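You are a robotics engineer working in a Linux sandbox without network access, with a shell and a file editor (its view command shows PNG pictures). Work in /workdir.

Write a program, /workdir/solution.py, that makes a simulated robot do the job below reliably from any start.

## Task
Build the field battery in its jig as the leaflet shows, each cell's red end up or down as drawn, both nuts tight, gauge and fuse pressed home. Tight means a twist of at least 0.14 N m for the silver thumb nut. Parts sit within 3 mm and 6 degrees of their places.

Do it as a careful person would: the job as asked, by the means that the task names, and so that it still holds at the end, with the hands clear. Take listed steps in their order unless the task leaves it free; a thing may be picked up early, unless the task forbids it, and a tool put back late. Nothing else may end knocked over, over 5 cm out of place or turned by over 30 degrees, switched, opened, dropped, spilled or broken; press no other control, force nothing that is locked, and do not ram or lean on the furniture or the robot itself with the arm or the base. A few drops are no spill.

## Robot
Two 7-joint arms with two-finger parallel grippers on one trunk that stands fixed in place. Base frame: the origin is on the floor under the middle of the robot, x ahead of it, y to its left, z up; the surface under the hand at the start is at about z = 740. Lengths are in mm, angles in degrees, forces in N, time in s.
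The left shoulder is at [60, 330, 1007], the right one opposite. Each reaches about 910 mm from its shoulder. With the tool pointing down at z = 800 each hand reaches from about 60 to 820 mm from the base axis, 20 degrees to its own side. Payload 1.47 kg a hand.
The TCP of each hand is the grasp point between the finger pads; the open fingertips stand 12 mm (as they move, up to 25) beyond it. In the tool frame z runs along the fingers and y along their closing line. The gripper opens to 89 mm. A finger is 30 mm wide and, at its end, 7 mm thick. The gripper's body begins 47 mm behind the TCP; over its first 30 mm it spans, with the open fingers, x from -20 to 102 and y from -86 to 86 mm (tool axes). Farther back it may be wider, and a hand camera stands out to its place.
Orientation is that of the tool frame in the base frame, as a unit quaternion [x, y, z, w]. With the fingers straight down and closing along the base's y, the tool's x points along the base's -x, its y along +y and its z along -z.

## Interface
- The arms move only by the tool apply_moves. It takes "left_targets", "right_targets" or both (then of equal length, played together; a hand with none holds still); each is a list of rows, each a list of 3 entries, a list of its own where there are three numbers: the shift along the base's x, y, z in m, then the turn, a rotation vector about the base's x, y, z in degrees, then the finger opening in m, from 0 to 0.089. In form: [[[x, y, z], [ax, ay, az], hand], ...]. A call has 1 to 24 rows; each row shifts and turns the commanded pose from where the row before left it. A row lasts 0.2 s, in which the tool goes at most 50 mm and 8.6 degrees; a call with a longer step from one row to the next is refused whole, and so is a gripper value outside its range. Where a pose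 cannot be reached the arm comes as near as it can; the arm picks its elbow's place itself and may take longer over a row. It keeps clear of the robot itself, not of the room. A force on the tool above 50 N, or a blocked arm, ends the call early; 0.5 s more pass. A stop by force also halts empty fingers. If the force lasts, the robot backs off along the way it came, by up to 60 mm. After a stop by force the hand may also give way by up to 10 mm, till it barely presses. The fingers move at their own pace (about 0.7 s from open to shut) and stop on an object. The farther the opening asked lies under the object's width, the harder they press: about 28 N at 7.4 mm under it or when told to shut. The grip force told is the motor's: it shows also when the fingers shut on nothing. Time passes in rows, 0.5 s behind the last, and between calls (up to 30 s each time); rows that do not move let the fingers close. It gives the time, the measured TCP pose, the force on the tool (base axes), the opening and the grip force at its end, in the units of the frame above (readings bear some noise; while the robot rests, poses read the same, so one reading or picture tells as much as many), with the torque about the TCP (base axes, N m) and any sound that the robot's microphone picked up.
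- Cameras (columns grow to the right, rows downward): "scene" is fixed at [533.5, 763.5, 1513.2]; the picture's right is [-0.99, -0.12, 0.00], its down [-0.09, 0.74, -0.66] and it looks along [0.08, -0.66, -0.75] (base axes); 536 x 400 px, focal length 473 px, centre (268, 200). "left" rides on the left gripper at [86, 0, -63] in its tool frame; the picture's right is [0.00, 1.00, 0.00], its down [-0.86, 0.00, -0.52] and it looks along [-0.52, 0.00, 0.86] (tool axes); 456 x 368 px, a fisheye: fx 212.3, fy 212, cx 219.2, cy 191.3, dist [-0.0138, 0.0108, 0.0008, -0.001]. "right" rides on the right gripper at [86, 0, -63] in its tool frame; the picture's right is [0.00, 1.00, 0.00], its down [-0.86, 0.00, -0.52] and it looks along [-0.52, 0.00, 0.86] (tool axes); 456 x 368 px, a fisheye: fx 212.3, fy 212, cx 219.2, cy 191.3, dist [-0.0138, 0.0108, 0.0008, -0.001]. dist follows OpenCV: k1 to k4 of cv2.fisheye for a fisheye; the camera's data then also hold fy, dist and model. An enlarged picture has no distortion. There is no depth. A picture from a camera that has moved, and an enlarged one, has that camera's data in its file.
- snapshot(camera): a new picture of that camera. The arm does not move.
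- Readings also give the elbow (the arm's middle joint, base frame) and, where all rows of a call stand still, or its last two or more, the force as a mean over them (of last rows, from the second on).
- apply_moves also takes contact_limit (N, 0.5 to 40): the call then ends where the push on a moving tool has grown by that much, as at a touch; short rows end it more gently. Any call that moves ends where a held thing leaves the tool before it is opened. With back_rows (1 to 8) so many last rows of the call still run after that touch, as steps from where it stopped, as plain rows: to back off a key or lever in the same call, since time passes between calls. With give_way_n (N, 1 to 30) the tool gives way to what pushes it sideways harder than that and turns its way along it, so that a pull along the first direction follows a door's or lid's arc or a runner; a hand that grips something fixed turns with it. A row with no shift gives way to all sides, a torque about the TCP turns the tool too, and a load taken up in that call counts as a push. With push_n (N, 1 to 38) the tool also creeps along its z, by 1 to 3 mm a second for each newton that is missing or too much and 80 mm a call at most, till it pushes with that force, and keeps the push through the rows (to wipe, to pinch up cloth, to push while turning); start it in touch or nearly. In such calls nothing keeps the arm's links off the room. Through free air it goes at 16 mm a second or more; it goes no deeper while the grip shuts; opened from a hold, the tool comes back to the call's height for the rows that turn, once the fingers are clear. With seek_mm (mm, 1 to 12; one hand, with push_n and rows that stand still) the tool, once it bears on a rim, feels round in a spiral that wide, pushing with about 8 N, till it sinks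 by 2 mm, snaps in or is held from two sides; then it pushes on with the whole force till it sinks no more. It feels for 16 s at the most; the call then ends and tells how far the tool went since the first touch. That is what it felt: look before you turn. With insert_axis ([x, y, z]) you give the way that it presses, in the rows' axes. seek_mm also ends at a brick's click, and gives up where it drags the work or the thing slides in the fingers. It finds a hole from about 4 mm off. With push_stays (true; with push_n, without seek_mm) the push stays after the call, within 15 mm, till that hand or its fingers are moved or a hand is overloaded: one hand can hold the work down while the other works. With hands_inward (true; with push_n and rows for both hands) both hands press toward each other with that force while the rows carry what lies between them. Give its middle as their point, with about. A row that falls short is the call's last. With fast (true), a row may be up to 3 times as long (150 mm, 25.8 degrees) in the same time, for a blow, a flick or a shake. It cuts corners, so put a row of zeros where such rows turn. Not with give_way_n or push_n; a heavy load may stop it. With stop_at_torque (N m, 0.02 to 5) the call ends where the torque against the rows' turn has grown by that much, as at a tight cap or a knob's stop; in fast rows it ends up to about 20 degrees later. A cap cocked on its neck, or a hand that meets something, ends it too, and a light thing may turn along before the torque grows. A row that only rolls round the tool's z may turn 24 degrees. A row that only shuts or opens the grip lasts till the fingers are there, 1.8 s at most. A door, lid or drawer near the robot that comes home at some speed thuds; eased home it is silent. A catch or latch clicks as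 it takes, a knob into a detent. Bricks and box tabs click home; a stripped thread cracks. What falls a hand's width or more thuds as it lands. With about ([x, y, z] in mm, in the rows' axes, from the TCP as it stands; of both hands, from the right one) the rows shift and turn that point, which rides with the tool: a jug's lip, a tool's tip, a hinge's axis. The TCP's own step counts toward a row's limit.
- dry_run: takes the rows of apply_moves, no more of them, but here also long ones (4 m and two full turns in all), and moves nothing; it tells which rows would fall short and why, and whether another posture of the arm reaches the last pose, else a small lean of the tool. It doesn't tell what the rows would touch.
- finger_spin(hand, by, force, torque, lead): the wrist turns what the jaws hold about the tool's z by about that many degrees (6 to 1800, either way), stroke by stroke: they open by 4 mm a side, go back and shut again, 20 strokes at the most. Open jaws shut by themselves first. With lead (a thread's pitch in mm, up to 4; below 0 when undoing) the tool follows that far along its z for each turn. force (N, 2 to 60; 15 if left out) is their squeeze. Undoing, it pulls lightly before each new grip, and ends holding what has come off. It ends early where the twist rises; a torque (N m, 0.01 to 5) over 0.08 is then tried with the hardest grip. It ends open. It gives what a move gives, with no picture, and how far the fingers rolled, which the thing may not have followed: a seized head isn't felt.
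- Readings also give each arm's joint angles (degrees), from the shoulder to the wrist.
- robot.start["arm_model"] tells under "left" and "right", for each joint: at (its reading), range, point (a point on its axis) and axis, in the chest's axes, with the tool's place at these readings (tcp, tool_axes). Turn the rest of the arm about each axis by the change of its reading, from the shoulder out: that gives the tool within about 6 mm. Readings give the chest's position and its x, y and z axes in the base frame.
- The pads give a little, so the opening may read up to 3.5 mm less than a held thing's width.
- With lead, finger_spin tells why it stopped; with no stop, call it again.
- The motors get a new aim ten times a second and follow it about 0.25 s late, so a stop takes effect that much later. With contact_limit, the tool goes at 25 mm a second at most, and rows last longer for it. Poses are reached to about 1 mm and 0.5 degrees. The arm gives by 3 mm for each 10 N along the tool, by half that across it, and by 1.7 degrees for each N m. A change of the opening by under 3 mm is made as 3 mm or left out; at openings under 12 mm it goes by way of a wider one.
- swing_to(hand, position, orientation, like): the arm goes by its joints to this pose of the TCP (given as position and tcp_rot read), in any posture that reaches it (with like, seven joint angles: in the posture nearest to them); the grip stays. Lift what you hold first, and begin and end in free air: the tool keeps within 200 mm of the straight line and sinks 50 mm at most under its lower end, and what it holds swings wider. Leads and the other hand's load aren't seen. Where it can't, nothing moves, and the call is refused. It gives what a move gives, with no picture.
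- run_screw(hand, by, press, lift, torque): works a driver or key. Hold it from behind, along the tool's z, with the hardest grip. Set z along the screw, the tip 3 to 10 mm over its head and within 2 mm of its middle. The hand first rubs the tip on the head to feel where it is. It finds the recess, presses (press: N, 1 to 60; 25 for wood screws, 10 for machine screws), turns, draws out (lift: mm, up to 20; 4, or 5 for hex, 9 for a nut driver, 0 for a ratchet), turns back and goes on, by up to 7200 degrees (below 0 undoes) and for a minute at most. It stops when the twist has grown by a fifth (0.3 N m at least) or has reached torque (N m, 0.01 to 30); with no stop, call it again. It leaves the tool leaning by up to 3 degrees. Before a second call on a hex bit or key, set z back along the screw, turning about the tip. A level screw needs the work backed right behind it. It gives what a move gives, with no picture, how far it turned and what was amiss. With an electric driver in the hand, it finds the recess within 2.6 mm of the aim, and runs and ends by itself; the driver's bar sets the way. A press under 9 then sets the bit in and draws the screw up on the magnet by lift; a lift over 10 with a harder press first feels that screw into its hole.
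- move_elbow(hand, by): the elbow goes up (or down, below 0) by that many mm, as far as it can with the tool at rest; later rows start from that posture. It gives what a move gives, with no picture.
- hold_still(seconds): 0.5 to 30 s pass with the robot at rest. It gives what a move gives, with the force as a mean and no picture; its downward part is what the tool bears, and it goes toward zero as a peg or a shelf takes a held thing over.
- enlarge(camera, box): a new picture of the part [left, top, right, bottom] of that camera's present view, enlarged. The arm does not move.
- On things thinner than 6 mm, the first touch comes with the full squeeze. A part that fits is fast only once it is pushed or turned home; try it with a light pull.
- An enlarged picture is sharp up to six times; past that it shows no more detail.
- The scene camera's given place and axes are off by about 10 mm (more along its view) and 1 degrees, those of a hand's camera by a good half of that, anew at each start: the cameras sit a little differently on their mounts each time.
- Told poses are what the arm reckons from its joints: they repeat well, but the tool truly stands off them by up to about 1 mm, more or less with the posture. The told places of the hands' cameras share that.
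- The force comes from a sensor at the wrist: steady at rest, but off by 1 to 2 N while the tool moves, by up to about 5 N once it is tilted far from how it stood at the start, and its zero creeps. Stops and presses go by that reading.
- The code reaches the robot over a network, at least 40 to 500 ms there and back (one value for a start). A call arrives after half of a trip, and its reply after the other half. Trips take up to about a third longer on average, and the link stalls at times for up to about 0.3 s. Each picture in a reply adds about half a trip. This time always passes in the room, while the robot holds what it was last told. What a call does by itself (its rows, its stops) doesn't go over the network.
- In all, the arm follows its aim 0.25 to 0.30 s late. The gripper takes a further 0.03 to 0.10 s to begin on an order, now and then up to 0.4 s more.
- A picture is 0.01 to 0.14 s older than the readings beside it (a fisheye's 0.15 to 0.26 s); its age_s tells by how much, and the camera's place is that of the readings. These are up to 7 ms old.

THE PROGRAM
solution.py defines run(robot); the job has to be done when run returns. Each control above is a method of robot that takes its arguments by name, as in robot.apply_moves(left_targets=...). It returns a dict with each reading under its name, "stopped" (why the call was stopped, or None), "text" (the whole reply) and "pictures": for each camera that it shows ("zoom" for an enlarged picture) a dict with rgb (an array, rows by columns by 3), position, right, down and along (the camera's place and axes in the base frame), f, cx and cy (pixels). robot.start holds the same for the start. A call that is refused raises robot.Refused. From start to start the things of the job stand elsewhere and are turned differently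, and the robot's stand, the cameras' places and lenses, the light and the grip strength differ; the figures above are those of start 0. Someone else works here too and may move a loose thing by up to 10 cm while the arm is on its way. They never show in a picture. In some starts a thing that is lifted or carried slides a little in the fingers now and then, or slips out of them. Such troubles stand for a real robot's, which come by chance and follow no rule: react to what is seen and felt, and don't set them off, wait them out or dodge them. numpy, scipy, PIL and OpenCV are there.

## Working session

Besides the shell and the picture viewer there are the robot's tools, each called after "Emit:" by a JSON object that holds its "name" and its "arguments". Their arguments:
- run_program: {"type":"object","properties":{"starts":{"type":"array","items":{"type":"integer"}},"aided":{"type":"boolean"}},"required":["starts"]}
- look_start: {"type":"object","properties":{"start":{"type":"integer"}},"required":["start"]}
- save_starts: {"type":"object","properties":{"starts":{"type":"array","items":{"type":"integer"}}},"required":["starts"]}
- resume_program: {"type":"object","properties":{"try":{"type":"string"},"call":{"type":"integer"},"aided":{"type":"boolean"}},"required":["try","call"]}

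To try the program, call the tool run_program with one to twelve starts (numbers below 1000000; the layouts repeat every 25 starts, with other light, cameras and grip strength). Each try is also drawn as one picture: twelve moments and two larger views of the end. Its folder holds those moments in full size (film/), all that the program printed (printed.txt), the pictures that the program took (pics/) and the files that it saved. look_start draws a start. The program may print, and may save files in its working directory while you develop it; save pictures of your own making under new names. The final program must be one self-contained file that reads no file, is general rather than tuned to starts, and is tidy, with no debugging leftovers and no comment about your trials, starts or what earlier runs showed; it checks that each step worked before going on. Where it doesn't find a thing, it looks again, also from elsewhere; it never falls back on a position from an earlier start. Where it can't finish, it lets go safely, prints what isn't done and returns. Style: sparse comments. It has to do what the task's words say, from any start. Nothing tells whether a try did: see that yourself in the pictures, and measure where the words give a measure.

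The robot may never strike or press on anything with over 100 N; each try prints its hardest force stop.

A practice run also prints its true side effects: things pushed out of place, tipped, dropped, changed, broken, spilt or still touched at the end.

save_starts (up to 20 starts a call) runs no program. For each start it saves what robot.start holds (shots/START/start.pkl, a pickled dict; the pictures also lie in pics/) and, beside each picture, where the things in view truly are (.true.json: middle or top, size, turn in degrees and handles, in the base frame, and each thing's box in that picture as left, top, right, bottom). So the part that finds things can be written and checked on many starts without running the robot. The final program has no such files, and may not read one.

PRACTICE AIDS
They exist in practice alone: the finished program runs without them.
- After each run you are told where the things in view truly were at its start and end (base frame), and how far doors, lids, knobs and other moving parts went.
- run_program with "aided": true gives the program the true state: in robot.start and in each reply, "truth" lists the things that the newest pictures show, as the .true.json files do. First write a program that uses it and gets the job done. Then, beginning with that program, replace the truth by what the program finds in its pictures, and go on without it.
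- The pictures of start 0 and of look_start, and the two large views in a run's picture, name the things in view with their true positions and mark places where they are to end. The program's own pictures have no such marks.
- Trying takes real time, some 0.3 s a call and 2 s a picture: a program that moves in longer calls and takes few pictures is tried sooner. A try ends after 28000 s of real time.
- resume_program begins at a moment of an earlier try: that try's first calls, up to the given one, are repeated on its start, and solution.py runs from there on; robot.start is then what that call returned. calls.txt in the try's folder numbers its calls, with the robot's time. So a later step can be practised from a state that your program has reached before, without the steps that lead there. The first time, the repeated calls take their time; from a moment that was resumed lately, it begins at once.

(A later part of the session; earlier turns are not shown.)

```bash
cd /workdir && cat src/j_job.py
```

```text
# ---------------------------------------------------------------- the job

class Step:
    """A part, its seat in the jig, the part that guides it, and how far above its seat it meets that part."""

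    def __init__(self, kind, seat, guide, entry):
        self.kind, self.seat, self.guide, self.entry = kind, seat, guide, entry


STACK = [Step(CELL, flat(x, y, 8), JIG, 13) for x, y in CUPS[0:2] + CUPS[4:6]]
STACK += [Step(CELL, Pose([x, y, 73], OVERTURNED), JIG, 13) for x, y in CUPS[2:4] + CUPS[6:8]]
STACK += [Step(FRAME, flat(0, 0, 60), JIG, 48.5)]
STACK += [Step(kind, flat(x, 0, 73), FRAME, 5) for kind, x in ((RED, -54), (BLUE, 0), (BLACK, 54))]
STACK += [Step(LID, flat(0, 0, 87), JIG, 21.5)]
STACK += [Step(NUT, flat(x, 0, 101.5), LID, 7) for x in (-STUD, STUD)]
PLUGS = [Step(GAUGE, flat(22, 0, 98.7), LID, 6.2), Step(FUSE, flat(-36, 0, 98), LID, 6.5)]


class Target:
    """Where the held part has to go; it follows the part that guides it as that is measured anew."""

    def __init__(self, arm, part, guide, entry):
        self.arm, self.entry = arm, entry
        self.guide = Thing(guide.kind, guide.pose)
        self.seat = guide.pose.inv @ part

    @property
    def part(self):
        return self.guide.pose @ self.seat

    def over(self, height):
        return (self.part @ self.arm.load.hold).shifted(Z * height)

    @property
    def height(self):
        return self.arm.pose.p[2] - self.over(0).p[2]


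def persist(action, *arguments):
    """Try an action up to three times."""
    for _ in range(2):
        try:
            return action(*arguments)
        except Trouble as trouble:
            log("\nTROUBLE", trouble)
            continue
    return action(*arguments)


class Job(Handling):
    def align(self, arm, target):
        """Measure the held part and the part that guides it in one picture."""
        guide, wide = target.guide, arm.load.kind.size[0] > 100
        view = arm.zoom(np.r_[arm.carried().cloud, guide.cloud if wide else square(target.part, 0, 0, 45, 35)])
        arm.load.check(view)
        covers = [arm.carried()] + [t for t in self.things() if t.kind is not guide.kind]
        slack = (2, 2, 1, 0.1, 0.1, 1) if wide else (2, 2, 0, 0, 0, 1)
        starts = [guide, sweep(view, Thing(guide.kind, guide.pose), [0], 2.5, covers)]
        fits = [settle([view], start, slack, covers=covers) for start in starts]
        guide.pose = max(fits, key=lambda fit: agreement([view], fit, covers, 1.5)).pose
        log(f"a{agreement([view], guide, covers, 1.5):.2f}")

    def approach(self, arm, target):
        """Bring the held part to just above its mouth."""
        self.align(arm, target)
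        arm.move(target.over(target.entry + 15), target.over(target.entry + 5), rest=2, contact_limit=6)
        self.align(arm, target)
        arm.move(target.over(target.entry + 3))

    def drop_in(self, arm, target):
        self.approach(arm, target)
        arm.move(target.over(target.entry - 4), step=1, contact_limit=3)
        log("in", round(target.height - target.entry, 1))
        if target.height > target.entry - 2.5:
            arm.play(arm.still(2), push_n=8, seek_mm=3, insert_axis=[0, 0, -1])
            log("SEEK", (arm.pose.p - target.over(0).p).round(1))
        return self.lower(arm, target.over(0)) < target.entry / 2

    def over_studs(self, arm, target):
        """Feel a long part onto the studs, one end after the other."""
        aside = -75 * self.frame.R[:, 1] - 35 * unit(target.over(0).R[:, 0] * [1, 1, 0])
        self.travel(arm, self.above(arm, target.over(target.entry + 20).shifted(aside)))
        self.align(arm, target)
        arm.move(target.over(target.entry + 20))
        tips = target.part.shifted(Z * target.entry)
        far = X * np.sign((tips.inv @ (arm.pose @ CAMERA.p))[0])

        def pose(a, b):
            a, b = a + far * STUD, b - far * STUD
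            return tips @ Pose(a, rot(unit(np.cross(far, a - b)) * between(far, a - b))) @ Pose(-far * STUD) @ arm.load.hold

        def sinks(up, down):
            arm.move(up, step=3, rest=3)
            free = arm.force
            arm.move(down, step=1.5, rest=4)
            log(f"t{(arm.force - free)[2]:.1f}")
            if arm.force[2] - free[2] < 0.8:
                return True
            arm.move(up, step=3, rest=2)
            arm.load.check(arm.zoom(arm.carried().cloud))
            return False

        rings = [(0, 0)] + [(rot([0, 0, 360 * i / n]) @ X * r)[:2] for r, n in ((0.9, 6), (1.8, 12)) for i in range(n)]
        for x, y in rings:
            if sinks(pose([x, y, 2.5], [x, y, 9]), pose([x, y, -3], [x, y, 3.5])):
                for swing in (0, 0.8, -0.8, 1.6, -1.6, 2.4, -2.4):
                    if sinks(pose([x, y, -3], [x, y + swing, 2.5]), pose([x, y, -3], [x, y + swing, -3])):
                        return self.lower(arm, target.over(0)) < 3
        return False

    def push_in(self, arm, target):
        self.approach(arm, target)
        arm.bear_down(19, target.over(-4).p[2])
        if target.height > target.entry - 2.5:
            arm.play(arm.still(2), push_n=19, seek_mm=2, insert_axis=[0, 0, -1])
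            log("SEEK", (arm.pose.p - target.over(0).p).round(1))
        return target.height < 2.5 and arm.is_anchored(2.5)

    def insert(self, arm, stop, step):
        target = Target(arm, stop.part, next(t for t in self.things() if t.kind is step.guide), step.entry)
        way = self.over_studs if step.kind in (FRAME, LID) else self.push_in if step in PLUGS else self.drop_in
        for _ in range(3):
            if way != self.over_studs:
                self.travel(arm, self.above(arm, target.over(step.entry + 20)))
            if way(arm, target):
                self.built.append(Thing(step.kind, stop.part))
                arm.let_go(stop.opening)
                self.rise(arm)
                return self.confirm(arm, self.built[-1])
            arm.move(arm.aim.shifted(Z * (step.entry + 8 - target.height)), step=5)
        raise Trouble(f"the {step.kind.name} does not go into its place")

    def confirm(self, arm, part):
        """Look whether a part has stayed where it was put; if it does not show, whether it lies near by."""
        place = part.pose
        if not self.sight(arm, part, 2):
            log("UNSEEN")
            self.built.remove(part)
            self.look_round(part)
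            if not self.missing(part.kind):
                raise Trouble(f"the {part.kind.name} did not stay in its place")
            self.built.append(part)
        part.pose = place

    def fit(self, step):
        """Put one part in its place, and put right what goes wrong on the way."""
        goal = Thing(step.kind, self.jig.pose @ step.seat)
        for tries_left in range(5, -1, -1):
            try:
                found = self.choose(goal)
                if not found:
                    thing, plan = self.detour(goal)
                    self.pick(plan, thing)
                    self.put_down(plan.arm, plan.stops[1])
                    continue
                thing, (first, *rest) = found
                last = rest[0] if rest else first
                self.pick(first, thing)
                if rest:
                    self.hand_over(first.arm, last.arm, last.grasp)
                return self.insert(last.arm, last.stops[-1], step)
            except Trouble as trouble:
                log("\nTROUBLE", trouble)
                note("trouble", self)
                if not tries_left:
                    raise
                self.recover(trouble)
        raise Trouble(f"the {step.kind.name} does not get to its place")

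    def recover(self, trouble):
        """Empty the hands and find again what has gone astray."""
        for arm in self.arms:
            self.rise(arm)
        for arm in self.arms:
            self.empty(arm)
        lost, self.lost = getattr(trouble, "part", self.lost), None
        if lost:
            self.look_round(lost)
        self.search()

    def work_nut(self, nut, actions):
        """Bring the fingers down round a nut on its stud and turn it as the actions say."""
        wrench = wrench_for(self.arms, nut, self.leaflet.cloud)
        arm = wrench.arm
        log("\nnut", arm.side, round(between(wrench.hold.R[:, 2], -Z)), round(wrench.first - wrench.last))
        arm.opening = 34
        self.travel(arm, raised(wrench.pose(wrench.yaw)))
        try:
            for height, span in ((19, 3), (0, 2)):
                if not self.sight(arm, nut, span):
                    raise Trouble("a nut is not on its stud")
                if arm.move(wrench.pose(wrench.yaw).shifted(Z * height), rest=2, contact_limit=5)["stopped"]:
                    raise Trouble("something is in the way to a nut")
            try:
                for action in actions:
                    action(wrench)
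            finally:
                arm.grip(34)
                wrench.turn((wrench.first + wrench.last) / 2)
        finally:
            self.rise(arm)

    def fasten(self):
        """Draw the nuts down in turn, as one alone would tip the lid up."""
        a, b = (thing for thing in self.built if thing.kind is NUT)
        for nut, actions in ((a, [Wrench.start]), (b, [Wrench.run_down]), (a, [Wrench.run_down, Wrench.tighten]),
                             (b, [Wrench.tighten]), (a, [Wrench.tighten])):
            persist(self.work_nut, nut, actions)

    def press_home(self, part):
        """Press on a plug with the shut fingers until it sinks no more."""
        top = part.pose @ (Z * part.kind.size[2])
        arm, pose = poking(self.arms, top, self.leaflet.cloud)
        arm.opening = 0
        self.travel(arm, raised(pose))
        arm.move(pose.shifted(Z * 12), step=10, rest=2)
        arm.move(pose.shifted(-4 * Z), step=1.5, contact_limit=2)
        pressed = arm.bear_down(24, pose.p[2] - 6)
        height = arm.pose.p[2] - pose.p[2]
        log("\npress", arm.side, round(between(pose.R[:, 2], -Z)), round(height, 1))
        self.rise(arm)
        if not pressed or height > 2:
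            raise Trouble(f"the {part.kind.name} does not go home")

    def plug(self, step):
        self.fit(step)
        persist(self.press_home, self.built[-1])

    def inspect(self):
        arm = self.handiest(self.frame.p)
        self.look_from(arm, (0, -90, 290), (0, 0, 95))
        for part in self.built[-4:]:
            if not self.sight(arm, part, 2):
                raise Trouble(f"the {part.kind.name} does not show in its place")

    def tasks(self):
        return [("finding the parts", self.survey),
                *((step.kind.name, partial(self.fit, step)) for step in STACK),
                ("tightening the nuts", self.fasten),
                *((step.kind.name, partial(self.plug, step)) for step in PLUGS),
                ("the last look", self.inspect)]

    def withdraw(self):
        """Put down what the hands still hold and take them clear."""
        for action in (self.rise, self.empty, self.park) if self.frame else ():
            for arm in self.arms:
                with suppress(Trouble):
                    action(arm)


def run(robot):
    job = Job(robot)
    tasks = job.tasks()
    for done, (_, task) in enumerate(tasks):
        try:
            task()
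        except Exception as trouble:
            print(f"Stopped: {trouble}. Not done: {', '.join(name for name, _ in tasks[done:])}.")
            break
    else:
        print("The battery is built.")
    job.withdraw()
```

Emit:
{"name": "run_program", "arguments": {"starts": [51,52,53,54,59,60,62,63,64,66,67,68], "aided": true}}

```text
start 51: the program ran to its end; ended at 1321 s after 803 calls; force stops 0; side effects: none; picture: runs/028_start51/film.png
truly, at the start (base frame, mm): lithium cell middle [299.0, 684.0, 772.0], turned 122.0 degrees; lithium cell middle [310.0, 382.0, 772.0], turned -52.0 degrees; lithium cell middle [354.0, 537.0, 778.0], turned -59.0 degrees; lithium cell middle [571.0, 721.0, 772.0], turned 107.0 degrees; lithium cell middle [357.0, 440.0, 772.0], turned -122.0 degrees; lithium cell middle [364.0, 664.0, 772.0], turned -73.0 degrees; lithium cell middle [205.0, 600.0, 772.0], turned -61.0 degrees; lithium cell middle [413.0, 516.0, 778.0], turned -59.0 degrees; orange frame middle [480.0, 347.0, 749.0], turned -58.0 degrees; red contact block middle [496.0, 67.0, 747.0], turned 43.0 degrees; blue contact block middle [642.0, 154.0, 747.0], turned -149.0 degrees; black contact block middle [545.0, 137.0, 747.0], turned -39.0 degrees; pack lid middle [432.0, 278.0, 749.0], turned -52.0 degrees; silver thumb nut middle [461.0, 649.0, 746.0], turned 180.0 degrees; silver thumb nut middle [321.0, 611.0, 746.0], turned 81.0 degrees; pack fuse middle [826.0, 235.0, 743.0], turned -2.0 degrees
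truly, at the end (base frame, mm): lithium cell middle [609.0, 407.0, 780.0], turned 47.0 degrees; lithium cell middle [628.0, 377.0, 780.0], turned 131.0 degrees; lithium cell middle [589.0, 437.0, 780.0], turned -135.0 degrees; lithium cell middle [545.0, 451.0, 780.0], turned 122.0 degrees; lithium cell middle [602.0, 360.0, 780.0], turned -82.0 degrees; lithium cell middle [570.0, 468.0, 780.0], turned -133.0 degrees; lithium cell middle [583.0, 390.0, 780.0], turned -91.0 degrees; lithium cell middle [564.0, 421.0, 780.0], turned -60.0 degrees; orange frame middle [586.0, 414.0, 809.0], turned -58.0 degrees; red contact block middle [558.0, 459.0, 820.0], turned 122.0 degrees; blue contact block middle [587.0, 414.0, 820.0], turned 122.0 degrees; black contact block middle [615.0, 368.0, 820.0], turned -57.0 degrees; pack lid middle [587.0, 414.0, 836.0], turned -58.0 degrees; silver thumb nut middle [540.0, 487.0, 843.0], turned 101.0 degrees; silver thumb nut middle [632.0, 341.0, 843.0], turned 37.0 degrees; pack fuse middle [568.0, 444.0, 848.0], turned 122.0 degrees
DONE

start 52: the program ran to its end; ended at 1906 s after 979 calls; force stops 0; side effects: none; picture: runs/028_start52/film.png
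truly, at the start (base frame, mm): lithium cell middle [741.0, 180.0, 772.0], turned -153.0 degrees; lithium cell middle [795.0, 276.0, 772.0], turned -5.0 degrees; lithium cell middle [616.0, 234.0, 778.0], turned -103.0 degrees; lithium cell middle [866.0, 198.0, 772.0], turned 121.0 degrees; lithium cell middle [781.0, 187.0, 772.0], turned 53.0 degrees; lithium cell middle [495.0, -119.0, 772.0], turned 158.0 degrees; lithium cell middle [492.0, 244.0, 772.0], turned -31.0 degrees; lithium cell middle [644.0, 179.0, 778.0], turned -103.0 degrees; orange frame middle [584.0, 5.0, 749.0], turned -101.0 degrees; red contact block middle [593.0, -145.0, 747.0], turned 159.0 degrees; blue contact block middle [509.0, -193.0, 747.0], turned -74.0 degrees; black contact block middle [425.0, -156.0, 747.0], turned -112.0 degrees; pack lid middle [497.0, 26.0, 749.0], turned -103.0 degrees; silver thumb nut middle [696.0, 328.0, 746.0], turned 170.0 degrees; silver thumb nut middle [595.0, 364.0, 746.0], turned 21.0 degrees; pack fuse middle [554.0, -312.0, 743.0], turned 27.0 degrees
truly, at the end (base frame, mm): lithium cell middle [711.0, -77.0, 780.0], turned -10.0 degrees; lithium cell middle [719.0, -42.0, 780.0], turned -37.0 degrees; lithium cell middle [697.0, 1.0, 780.0], turned -103.0 degrees; lithium cell middle [689.0, -35.0, 780.0], turned 121.0 degrees; lithium cell middle [680.0, -70.0, 780.0], turned -156.0 degrees; lithium cell middle [704.0, 36.0, 780.0], turned -172.0 degrees; lithium cell middle [735.0, 29.0, 780.0], turned -31.0 degrees; lithium cell middle [727.0, -6.0, 780.0], turned -72.0 degrees; orange frame middle [707.0, -21.0, 809.0], turned -102.0 degrees; red contact block middle [720.0, 32.0, 820.0], turned -102.0 degrees; blue contact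 block middle [708.0, -20.0, 820.0], turned -103.0 degrees; black contact block middle [696.0, -73.0, 820.0], turned -103.0 degrees; pack lid middle [708.0, -20.0, 836.0], turned -103.0 degrees; silver thumb nut middle [689.0, -104.0, 843.0], turned 157.0 degrees; silver thumb nut middle [726.0, 63.0, 843.0], turned -80.0 degrees; pack fuse middle [716.0, 15.0, 848.0], turned 77.0 degrees
DONE

start 53: the program ran to its end; ended at 1855 s after 910 calls; force stops 0; side effects: none; picture: runs/028_start53/film.png
truly, at the start (base frame, mm): lithium cell middle [545.0, 346.0, 772.0], turned -102.0 degrees; lithium cell middle [641.0, 318.0, 772.0], turned -140.0 degrees; lithium cell middle [618.0, 230.0, 778.0], turned -100.0 degrees; lithium cell middle [736.0, 189.0, 772.0], turned -173.0 degrees; lithium cell middle [845.0, 282.0, 772.0], turned -129.0 degrees; lithium cell middle [482.0, 188.0, 772.0], turned 83.0 degrees; lithium cell middle [697.0, 328.0, 772.0], turned -17.0 degrees; lithium cell middle [649.0, 175.0, 778.0], turned -100.0 degrees; orange frame middle [585.0, 7.0, 749.0], turned -103.0 degrees; red contact block middle [610.0, -139.0, 747.0], turned 9.0 degrees; blue contact block middle [542.0, -237.0, 747.0], turned 55.0 degrees; black contact block middle [451.0, -141.0, 747.0], turned -27.0 degrees; pack lid middle [509.0, 38.0, 749.0], turned -95.0 degrees; silver thumb nut middle [712.0, 147.0, 746.0], turned -160.0 degrees; silver thumb nut middle [792.0, 291.0, 746.0], turned 25.0 degrees; pack fuse middle [423.0, -240.0, 743.0], turned 78.0 degrees
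truly, at the end (base frame, mm): lithium cell middle [705.0, 36.0, 780.0], turned -115.0 degrees; lithium cell middle [711.0, -77.0, 780.0], turned -89.0 degrees; lithium cell middle [696.0, 1.0, 780.0], turned -100.0 degrees; lithium cell middle [719.0, -41.0, 780.0], turned 172.0 degrees; lithium cell middle [680.0, -70.0, 780.0], turned 28.0 degrees; lithium cell middle [735.0, 29.0, 780.0], turned 83.0 degrees; lithium cell middle [689.0, -35.0, 780.0], turned -32.0 degrees; lithium cell middle [727.0, -6.0, 780.0], turned -70.0 degrees; orange frame middle [708.0, -20.0, 809.0], turned -103.0 degrees; red contact block middle [720.0, 33.0, 820.0], turned 77.0 degrees; blue contact block middle [708.0, -20.0, 820.0], turned 77.0 degrees; black contact block middle [696.0, -73.0, 820.0], turned 77.0 degrees; pack lid middle [708.0, -21.0, 836.0], turned -103.0 degrees; silver thumb nut middle [726.0, 63.0, 843.0], turned 144.0 degrees; silver thumb nut middle [689.0, -104.0, 843.0], turned 11.0 degrees; pack fuse middle [716.0, 14.0, 848.0], turned 76.0 degrees
DONE

start 54: the program ran to its end; ended at 1519 s after 918 calls; force stops 0; side effects: none; picture: runs/028_start54/film.png
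truly, at the start (base frame, mm): lithium cell middle [566.0, 305.0, 772.0], turned 35.0 degrees; lithium cell middle [746.0, 159.0, 772.0], turned 44.0 degrees; lithium cell middle [616.0, 234.0, 778.0], turned -90.0 degrees; lithium cell middle [740.0, 310.0, 772.0], turned -146.0 degrees; lithium cell middle [517.0, 284.0, 772.0], turned 113.0 degrees; lithium cell middle [456.0, -105.0, 772.0], turned 24.0 degrees; lithium cell middle [607.0, 134.0, 772.0], turned -96.0 degrees; lithium cell middle [656.0, 186.0, 778.0], turned -90.0 degrees; orange frame middle [585.0, 6.0, 749.0], turned -103.0 degrees; red contact block middle [675.0, 121.0, 747.0], turned 80.0 degrees; blue contact block middle [472.0, -294.0, 747.0], turned 75.0 degrees; black contact block middle [457.0, -179.0, 747.0], turned 10.0 degrees; pack lid middle [497.0, 26.0, 749.0], turned -103.0 degrees; silver thumb nut middle [736.0, 253.0, 746.0], turned 87.0 degrees; silver thumb nut middle [824.0, 222.0, 746.0], turned -3.0 degrees; pack fuse middle [557.0, -242.0, 743.0], turned -55.0 degrees
truly, at the end (base frame, mm): lithium cell middle [680.0, -70.0, 780.0], turned 15.0 degrees; lithium cell middle [705.0, 35.0, 780.0], turned 44.0 degrees; lithium cell middle [696.0, -1.0, 780.0], turned -90.0 degrees; lithium cell middle [689.0, -35.0, 780.0], turned -161.0 degrees; lithium cell middle [711.0, -77.0, 780.0], turned 12.0 degrees; lithium cell middle [735.0, 28.0, 780.0], turned 39.0 degrees; lithium cell middle [719.0, -42.0, 780.0], turned -111.0 degrees; lithium cell middle [726.0, -7.0, 780.0], turned -75.0 degrees; orange frame middle [707.0, -21.0, 809.0], turned -103.0 degrees; red contact block middle [720.0, 32.0, 820.0], turned 77.0 degrees; blue contact block middle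 [708.0, -21.0, 820.0], turned 77.0 degrees; black contact block middle [696.0, -73.0, 820.0], turned 77.0 degrees; pack lid middle [708.0, -21.0, 836.0], turned -103.0 degrees; silver thumb nut middle [726.0, 63.0, 843.0], turned 21.0 degrees; silver thumb nut middle [689.0, -105.0, 843.0], turned -17.0 degrees; pack fuse middle [716.0, 13.0, 848.0], turned 78.0 degrees
DONE

start 59: the program ran to its end; ended at 1621 s after 908 calls; force stops 0; side effects: none; picture: runs/028_start59/film.png
truly, at the start (base frame, mm): lithium cell middle [709.0, 299.0, 772.0], turned -137.0 degrees; lithium cell middle [709.0, 140.0, 772.0], turned 104.0 degrees; lithium cell middle [616.0, 234.0, 778.0], turned -103.0 degrees; lithium cell middle [836.0, 284.0, 772.0], turned 102.0 degrees; lithium cell middle [550.0, 391.0, 772.0], turned -98.0 degrees; lithium cell middle [701.0, 245.0, 772.0], turned 39.0 degrees; lithium cell middle [797.0, 270.0, 772.0], turned -88.0 degrees; lithium cell middle [644.0, 179.0, 778.0], turned -103.0 degrees; orange frame middle [578.0, 24.0, 749.0], turned -92.0 degrees; red contact block middle [534.0, -273.0, 747.0], turned 65.0 degrees; blue contact block middle [586.0, -132.0, 747.0], turned -96.0 degrees; black contact block middle [453.0, -151.0, 747.0], turned 47.0 degrees; pack lid middle [497.0, 26.0, 749.0], turned -103.0 degrees; silver thumb nut middle [574.0, 318.0, 746.0], turned -87.0 degrees; silver thumb nut middle [761.0, 169.0, 746.0], turned -72.0 degrees; pack fuse middle [453.0, -220.0, 743.0], turned 114.0 degrees
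truly, at the end (base frame, mm): lithium cell middle [704.0, 35.0, 780.0], turned -152.0 degrees; lithium cell middle [734.0, 29.0, 780.0], turned 44.0 degrees; lithium cell middle [696.0, 0.0, 780.0], turned -103.0 degrees; lithium cell middle [679.0, -70.0, 780.0], turned 158.0 degrees; lithium cell middle [718.0, -42.0, 780.0], turned -128.0 degrees; lithium cell middle [688.0, -35.0, 780.0], turned 40.0 degrees; lithium cell middle [710.0, -77.0, 780.0], turned 77.0 degrees; lithium cell middle [726.0, -7.0, 780.0], turned -72.0 degrees; orange frame middle [707.0, -21.0, 809.0], turned -103.0 degrees; red contact block middle [719.0, 32.0, 820.0], turned 77.0 degrees; blue contact block middle [707.0, -21.0, 820.0], turned -102.0 degrees; black contact block middle [695.0, -73.0, 820.0], turned 77.0 degrees; pack lid middle [707.0, -20.0, 836.0], turned -103.0 degrees; silver thumb nut middle [726.0, 63.0, 843.0], turned -167.0 degrees; silver thumb nut middle [688.0, -104.0, 843.0], turned -119.0 degrees; pack fuse middle [453.0, -220.0, 743.0], turned 114.0 degrees
GAVE UP at 15 there is no way to bring a gauge to its place

start 60: the program ran to its end; ended at 1800 s after 951 calls; force stops 0; side effects: none; picture: runs/028_start60/film.png
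truly, at the start (base frame, mm): lithium cell middle [590.0, 343.0, 772.0], turned -53.0 degrees; lithium cell middle [558.0, 186.0, 772.0], turned -73.0 degrees; lithium cell middle [683.0, 263.0, 778.0], turned -68.0 degrees; lithium cell middle [621.0, 119.0, 772.0], turned -176.0 degrees; lithium cell middle [683.0, 127.0, 772.0], turned -130.0 degrees; lithium cell middle [515.0, 207.0, 772.0], turned -156.0 degrees; lithium cell middle [668.0, 387.0, 772.0], turned -13.0 degrees; lithium cell middle [738.0, 233.0, 778.0], turned -68.0 degrees; orange frame middle [583.0, -10.0, 749.0], turned -93.0 degrees; red contact block middle [432.0, -147.0, 747.0], turned -10.0 degrees; blue contact block middle [547.0, -189.0, 747.0], turned -69.0 degrees; black contact block middle [440.0, -253.0, 747.0], turned -81.0 degrees; pack lid middle [492.0, 3.0, 749.0], turned -102.0 degrees; silver thumb nut middle [796.0, 195.0, 746.0], turned -112.0 degrees; silver thumb nut middle [750.0, 121.0, 746.0], turned -78.0 degrees; pack fuse middle [619.0, -148.0, 743.0], turned -70.0 degrees
truly, at the end (base frame, mm): lithium cell middle [675.0, -94.0, 764.0], turned 171.0 degrees; lithium cell middle [718.0, -42.0, 780.0], turned -91.0 degrees; lithium cell middle [696.0, 0.0, 780.0], turned -68.0 degrees; lithium cell middle [681.0, -70.0, 780.0], turned 127.0 degrees; lithium cell middle [734.0, 28.0, 780.0], turned -120.0 degrees; lithium cell middle [704.0, 35.0, 780.0], turned -155.0 degrees; lithium cell middle [689.0, -35.0, 780.0], turned -27.0 degrees; lithium cell middle [726.0, -7.0, 780.0], turned -128.0 degrees; orange frame middle [708.0, -21.0, 809.0], turned -103.0 degrees; red contact block middle [719.0, 31.0, 820.0], turned 77.0 degrees; blue contact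 block middle [708.0, -21.0, 820.0], turned -103.0 degrees; black contact block middle [696.0, -74.0, 820.0], turned -103.0 degrees; pack lid middle [708.0, -21.0, 836.0], turned -103.0 degrees; silver thumb nut middle [726.0, 63.0, 843.0], turned -149.0 degrees; silver thumb nut middle [689.0, -105.0, 843.0], turned -54.0 degrees; pack fuse middle [716.0, 14.0, 848.0], turned 78.0 degrees
DONE

start 62: the program ran to its end; ended at 22 s after 20 calls; force stops 0; side effects: none; picture: runs/028_start62/film.png
truly, at the start (base frame, mm): lithium cell middle [620.0, 217.0, 772.0], turned 83.0 degrees; lithium cell middle [776.0, 190.0, 772.0], turned -142.0 degrees; lithium cell middle [580.0, 133.0, 778.0], turned -102.0 degrees; lithium cell middle [488.0, 208.0, 772.0], turned 172.0 degrees; lithium cell middle [547.0, 288.0, 772.0], turned -177.0 degrees; lithium cell middle [527.0, 221.0, 772.0], turned 135.0 degrees; lithium cell middle [563.0, -243.0, 772.0], turned 91.0 degrees; lithium cell middle [609.0, 78.0, 778.0], turned -102.0 degrees; orange frame middle [537.0, -96.0, 749.0], turned -103.0 degrees; red contact block middle [411.0, -252.0, 747.0], turned -51.0 degrees; blue contact block middle [494.0, -250.0, 747.0], turned -115.0 degrees; black contact block middle [399.0, -317.0, 747.0], turned -67.0 degrees; pack lid middle [430.0, -93.0, 749.0], turned -113.0 degrees; silver thumb nut middle [820.0, 170.0, 746.0], turned 177.0 degrees; silver thumb nut middle [694.0, 54.0, 746.0], turned -168.0 degrees; pack fuse middle [535.0, -346.0, 743.0], turned 33.0 degrees
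truly, at the end (base frame, mm): lithium cell middle [620.0, 217.0, 772.0], turned 83.0 degrees; lithium cell middle [776.0, 190.0, 772.0], turned -142.0 degrees; lithium cell middle [580.0, 133.0, 778.0], turned -102.0 degrees; lithium cell middle [488.0, 208.0, 772.0], turned 172.0 degrees; lithium cell middle [547.0, 288.0, 772.0], turned -177.0 degrees; lithium cell middle [527.0, 221.0, 772.0], turned 135.0 degrees; lithium cell middle [563.0, -243.0, 772.0], turned 91.0 degrees; lithium cell middle [609.0, 78.0, 778.0], turned -102.0 degrees; orange frame middle [537.0, -96.0, 749.0], turned -103.0 degrees; red contact block middle [411.0, -252.0, 747.0], turned -51.0 degrees; blue contact block middle [494.0, -250.0, 747.0], turned -115.0 degrees; black contact block middle [399.0, -317.0, 747.0], turned -67.0 degrees; pack lid middle [430.0, -93.0, 749.0], turned -113.0 degrees; silver thumb nut middle [820.0, 170.0, 746.0], turned 177.0 degrees; silver thumb nut middle [694.0, 54.0, 746.0], turned -168.0 degrees; pack fuse middle [535.0, -346.0, 743.0], turned 33.0 degrees
GAVE UP at 0 the left camera does not show its fingers clearly

start 63: the program ran to its end; ended at 1865 s after 908 calls; force stops 0; side effects: none; picture: runs/028_start63/film.png
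truly, at the start (base frame, mm): lithium cell middle [683.0, 121.0, 772.0], turned 180.0 degrees; lithium cell middle [703.0, 359.0, 772.0], turned 55.0 degrees; lithium cell middle [608.0, 247.0, 778.0], turned -101.0 degrees; lithium cell middle [745.0, 126.0, 772.0], turned 34.0 degrees; lithium cell middle [728.0, 202.0, 772.0], turned 101.0 degrees; lithium cell middle [919.0, 227.0, 772.0], turned -98.0 degrees; lithium cell middle [738.0, 316.0, 772.0], turned 163.0 degrees; lithium cell middle [638.0, 192.0, 778.0], turned -101.0 degrees; orange frame middle [579.0, 31.0, 749.0], turned -91.0 degrees; red contact block middle [598.0, -139.0, 747.0], turned -66.0 degrees; blue contact block middle [537.0, -233.0, 747.0], turned -68.0 degrees; black contact block middle [419.0, -233.0, 747.0], turned 131.0 degrees; pack lid middle [504.0, 4.0, 749.0], turned -98.0 degrees; silver thumb nut middle [716.0, 163.0, 746.0], turned 176.0 degrees; silver thumb nut middle [810.0, 235.0, 746.0], turned -124.0 degrees; pack fuse middle [535.0, -164.0, 743.0], turned -39.0 degrees
truly, at the end (base frame, mm): lithium cell middle [735.0, 28.0, 780.0], turned -165.0 degrees; lithium cell middle [705.0, 35.0, 780.0], turned 40.0 degrees; lithium cell middle [696.0, 0.0, 780.0], turned -101.0 degrees; lithium cell middle [711.0, -77.0, 780.0], turned -74.0 degrees; lithium cell middle [719.0, -42.0, 780.0], turned 86.0 degrees; lithium cell middle [681.0, -70.0, 780.0], turned -63.0 degrees; lithium cell middle [689.0, -35.0, 780.0], turned 148.0 degrees; lithium cell middle [727.0, -7.0, 780.0], turned -70.0 degrees; orange frame middle [708.0, -21.0, 809.0], turned -103.0 degrees; red contact block middle [720.0, 32.0, 820.0], turned -103.0 degrees; blue contact block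 middle [708.0, -21.0, 820.0], turned -103.0 degrees; black contact block middle [697.0, -73.0, 820.0], turned -103.0 degrees; pack lid middle [708.0, -21.0, 836.0], turned -103.0 degrees; silver thumb nut middle [726.0, 63.0, 843.0], turned 120.0 degrees; silver thumb nut middle [689.0, -105.0, 843.0], turned -129.0 degrees; pack fuse middle [716.0, 14.0, 848.0], turned 77.0 degrees
DONE

start 64: the program ran to its end; ended at 1657 s after 983 calls; force stops 0; side effects: none; picture: runs/028_start64/film.png
truly, at the start (base frame, mm): lithium cell middle [704.0, 202.0, 772.0], turned -157.0 degrees; lithium cell middle [588.0, 311.0, 772.0], turned -134.0 degrees; lithium cell middle [616.0, 234.0, 778.0], turned -103.0 degrees; lithium cell middle [731.0, 143.0, 772.0], turned 175.0 degrees; lithium cell middle [637.0, 123.0, 772.0], turned 68.0 degrees; lithium cell middle [883.0, 194.0, 772.0], turned -26.0 degrees; lithium cell middle [734.0, 248.0, 772.0], turned 114.0 degrees; lithium cell middle [644.0, 179.0, 778.0], turned -103.0 degrees; orange frame middle [586.0, -10.0, 749.0], turned -98.0 degrees; red contact block middle [588.0, -152.0, 747.0], turned 37.0 degrees; blue contact block middle [473.0, -249.0, 747.0], turned 155.0 degrees; black contact block middle [460.0, -143.0, 747.0], turned 169.0 degrees; pack lid middle [465.0, 19.0, 749.0], turned -107.0 degrees; silver thumb nut middle [613.0, 368.0, 746.0], turned 156.0 degrees; silver thumb nut middle [857.0, 300.0, 746.0], turned 123.0 degrees; pack fuse middle [755.0, -221.0, 743.0], turned 15.0 degrees
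truly, at the end (base frame, mm): lithium cell middle [705.0, 36.0, 780.0], turned -157.0 degrees; lithium cell middle [689.0, -35.0, 780.0], turned -149.0 degrees; lithium cell middle [696.0, 1.0, 780.0], turned -108.0 degrees; lithium cell middle [719.0, -42.0, 780.0], turned 160.0 degrees; lithium cell middle [735.0, 29.0, 780.0], turned 83.0 degrees; lithium cell middle [680.0, -70.0, 780.0], turned -135.0 degrees; lithium cell middle [711.0, -76.0, 780.0], turned -124.0 degrees; lithium cell middle [727.0, -6.0, 780.0], turned -88.0 degrees; orange frame middle [708.0, -20.0, 809.0], turned -103.0 degrees; red contact block middle [720.0, 33.0, 820.0], turned 77.0 degrees; blue contact block middle [708.0, -20.0, 820.0], turned -103.0 degrees; black contact block middle [696.0, -72.0, 820.0], turned -103.0 degrees; pack lid middle [708.0, -20.0, 836.0], turned -103.0 degrees; silver thumb nut middle [726.0, 63.0, 843.0], turned 63.0 degrees; silver thumb nut middle [689.0, -104.0, 843.0], turned 64.0 degrees; pack fuse middle [716.0, 15.0, 848.0], turned 77.0 degrees
DONE

start 66: the program ran to its end; ended at 659 s after 330 calls; force stops 0; side effects: none; picture: runs/028_start66/film.png
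truly, at the start (base frame, mm): lithium cell middle [725.0, 206.0, 772.0], turned -68.0 degrees; lithium cell middle [589.0, 393.0, 772.0], turned 99.0 degrees; lithium cell middle [612.0, 226.0, 778.0], turned -112.0 degrees; lithium cell middle [469.0, 160.0, 772.0], turned 169.0 degrees; lithium cell middle [753.0, 323.0, 772.0], turned -86.0 degrees; lithium cell middle [633.0, 327.0, 772.0], turned -165.0 degrees; lithium cell middle [586.0, 316.0, 772.0], turned 55.0 degrees; lithium cell middle [631.0, 167.0, 778.0], turned -112.0 degrees; orange frame middle [570.0, -30.0, 749.0], turned -91.0 degrees; red contact block middle [746.0, -308.0, 747.0], turned -68.0 degrees; blue contact block middle [459.0, -173.0, 747.0], turned 104.0 degrees; black contact block middle [493.0, -258.0, 747.0], turned 97.0 degrees; pack lid middle [497.0, 26.0, 749.0], turned -103.0 degrees; silver thumb nut middle [835.0, 259.0, 746.0], turned 165.0 degrees; silver thumb nut middle [740.0, 157.0, 746.0], turned 66.0 degrees; pack fuse middle [660.0, -304.0, 743.0], turned -101.0 degrees
truly, at the end (base frame, mm): lithium cell middle [704.0, 35.0, 780.0], turned -68.0 degrees; lithium cell middle [628.0, -109.0, 754.0], turned 83.0 degrees; lithium cell middle [726.0, -7.0, 780.0], turned -82.0 degrees; lithium cell middle [734.0, 28.0, 780.0], turned 169.0 degrees; lithium cell middle [687.0, -35.0, 780.0], turned -99.0 degrees; lithium cell middle [718.0, -43.0, 780.0], turned 165.0 degrees; lithium cell middle [710.0, -78.0, 780.0], turned 69.0 degrees; lithium cell middle [696.0, -1.0, 780.0], turned -112.0 degrees; orange frame middle [569.0, -30.0, 749.0], turned -92.0 degrees; red contact block middle [746.0, -308.0, 747.0], turned -68.0 degrees; blue contact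 block middle [459.0, -173.0, 747.0], turned 104.0 degrees; black contact block middle [493.0, -258.0, 747.0], turned 97.0 degrees; pack lid middle [497.0, 26.0, 749.0], turned -103.0 degrees; silver thumb nut middle [835.0, 259.0, 746.0], turned 165.0 degrees; silver thumb nut middle [740.0, 157.0, 746.0], turned 66.0 degrees; pack fuse middle [660.0, -304.0, 743.0], turned -101.0 degrees
GAVE UP at 7 the cell lies the other way round

start 67: the program ran to its end; ended at 1663 s after 961 calls; force stops 0; side effects: none; picture: runs/028_start67/film.png
truly, at the start (base frame, mm): lithium cell middle [576.0, 343.0, 772.0], turned -12.0 degrees; lithium cell middle [770.0, 368.0, 772.0], turned 41.0 degrees; lithium cell middle [700.0, 283.0, 778.0], turned -94.0 degrees; lithium cell middle [836.0, 344.0, 772.0], turned -67.0 degrees; lithium cell middle [674.0, 183.0, 772.0], turned -173.0 degrees; lithium cell middle [439.0, -54.0, 772.0], turned 84.0 degrees; lithium cell middle [801.0, 235.0, 772.0], turned 172.0 degrees; lithium cell middle [736.0, 232.0, 778.0], turned -94.0 degrees; orange frame middle [585.0, 56.0, 749.0], turned -103.0 degrees; red contact block middle [751.0, -198.0, 747.0], turned 1.0 degrees; blue contact block middle [537.0, -202.0, 747.0], turned 104.0 degrees; black contact block middle [606.0, -86.0, 747.0], turned -168.0 degrees; pack lid middle [497.0, 76.0, 749.0], turned -103.0 degrees; silver thumb nut middle [720.0, 179.0, 746.0], turned -177.0 degrees; silver thumb nut middle [524.0, -94.0, 746.0], turned -34.0 degrees; pack fuse middle [760.0, -255.0, 743.0], turned -108.0 degrees
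truly, at the end (base frame, mm): lithium cell middle [704.0, 84.0, 780.0], turned -27.0 degrees; lithium cell middle [688.0, 14.0, 780.0], turned 23.0 degrees; lithium cell middle [696.0, 49.0, 780.0], turned -109.0 degrees; lithium cell middle [711.0, -28.0, 780.0], turned 42.0 degrees; lithium cell middle [734.0, 77.0, 780.0], turned 142.0 degrees; lithium cell middle [681.0, -21.0, 780.0], turned -71.0 degrees; lithium cell middle [726.0, 42.0, 780.0], turned -151.0 degrees; orange frame middle [707.0, 29.0, 809.0], turned -103.0 degrees; red contact block middle [720.0, 82.0, 820.0], turned 78.0 degrees; blue contact block middle [708.0, 28.0, 820.0], turned 77.0 degrees; black contact block middle [696.0, -24.0, 820.0], turned -103.0 degrees; pack lid middle [708.0, 28.0, 836.0], turned -103.0 degrees; silver thumb nut middle [688.0, -56.0, 843.0], turned 161.0 degrees; silver thumb nut middle [726.0, 112.0, 843.0], turned -55.0 degrees; pack fuse middle [716.0, 63.0, 848.0], turned 77.0 degrees; charge gauge module middle [703.0, 7.0, 848.0], turned -103.0 degrees
DONE

start 68: the program ran to its end; ended at 1805 s after 865 calls; force stops 0; side effects: none; picture: runs/028_start68/film.png
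truly, at the start (base frame, mm): lithium cell middle [826.0, 83.0, 772.0], turned -44.0 degrees; lithium cell middle [602.0, 160.0, 772.0], turned -141.0 degrees; lithium cell middle [557.0, 74.0, 778.0], turned -96.0 degrees; lithium cell middle [633.0, -9.0, 772.0], turned -82.0 degrees; lithium cell middle [562.0, 229.0, 772.0], turned 64.0 degrees; lithium cell middle [663.0, 91.0, 772.0], turned -167.0 degrees; lithium cell middle [790.0, 167.0, 772.0], turned -97.0 degrees; lithium cell middle [592.0, 22.0, 778.0], turned -96.0 degrees; orange frame middle [532.0, -137.0, 749.0], turned -100.0 degrees; red contact block middle [488.0, -276.0, 747.0], turned -116.0 degrees; blue contact block middle [488.0, -373.0, 747.0], turned 139.0 degrees; black contact block middle [365.0, -343.0, 747.0], turned 179.0 degrees; pack lid middle [447.0, -124.0, 749.0], turned -103.0 degrees; silver thumb nut middle [712.0, 178.0, 746.0], turned -61.0 degrees; silver thumb nut middle [678.0, 13.0, 746.0], turned -40.0 degrees; pack fuse middle [554.0, -272.0, 743.0], turned -175.0 degrees
truly, at the end (base frame, mm): lithium cell middle [630.0, -220.0, 780.0], turned -132.0 degrees; lithium cell middle [669.0, -191.0, 780.0], turned -156.0 degrees; lithium cell middle [647.0, -149.0, 780.0], turned -111.0 degrees; lithium cell middle [685.0, -121.0, 780.0], turned 9.0 degrees; lithium cell middle [639.0, -185.0, 780.0], turned 3.0 degrees; lithium cell middle [655.0, -114.0, 780.0], turned 149.0 degrees; lithium cell middle [661.0, -227.0, 780.0], turned 70.0 degrees; lithium cell middle [677.0, -156.0, 780.0], turned -66.0 degrees; orange frame middle [658.0, -170.0, 809.0], turned -103.0 degrees; red contact block middle [670.0, -117.0, 820.0], turned -102.0 degrees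; blue contact block middle [658.0, -170.0, 820.0], turned -103.0 degrees; black contact block middle [646.0, -222.0, 820.0], turned -103.0 degrees; pack lid middle [658.0, -170.0, 836.0], turned -103.0 degrees; silver thumb nut middle [639.0, -254.0, 843.0], turned -102.0 degrees; silver thumb nut middle [677.0, -86.0, 843.0], turned -102.0 degrees; pack fuse middle [666.0, -135.0, 848.0], turned 77.0 degrees
DONE
```

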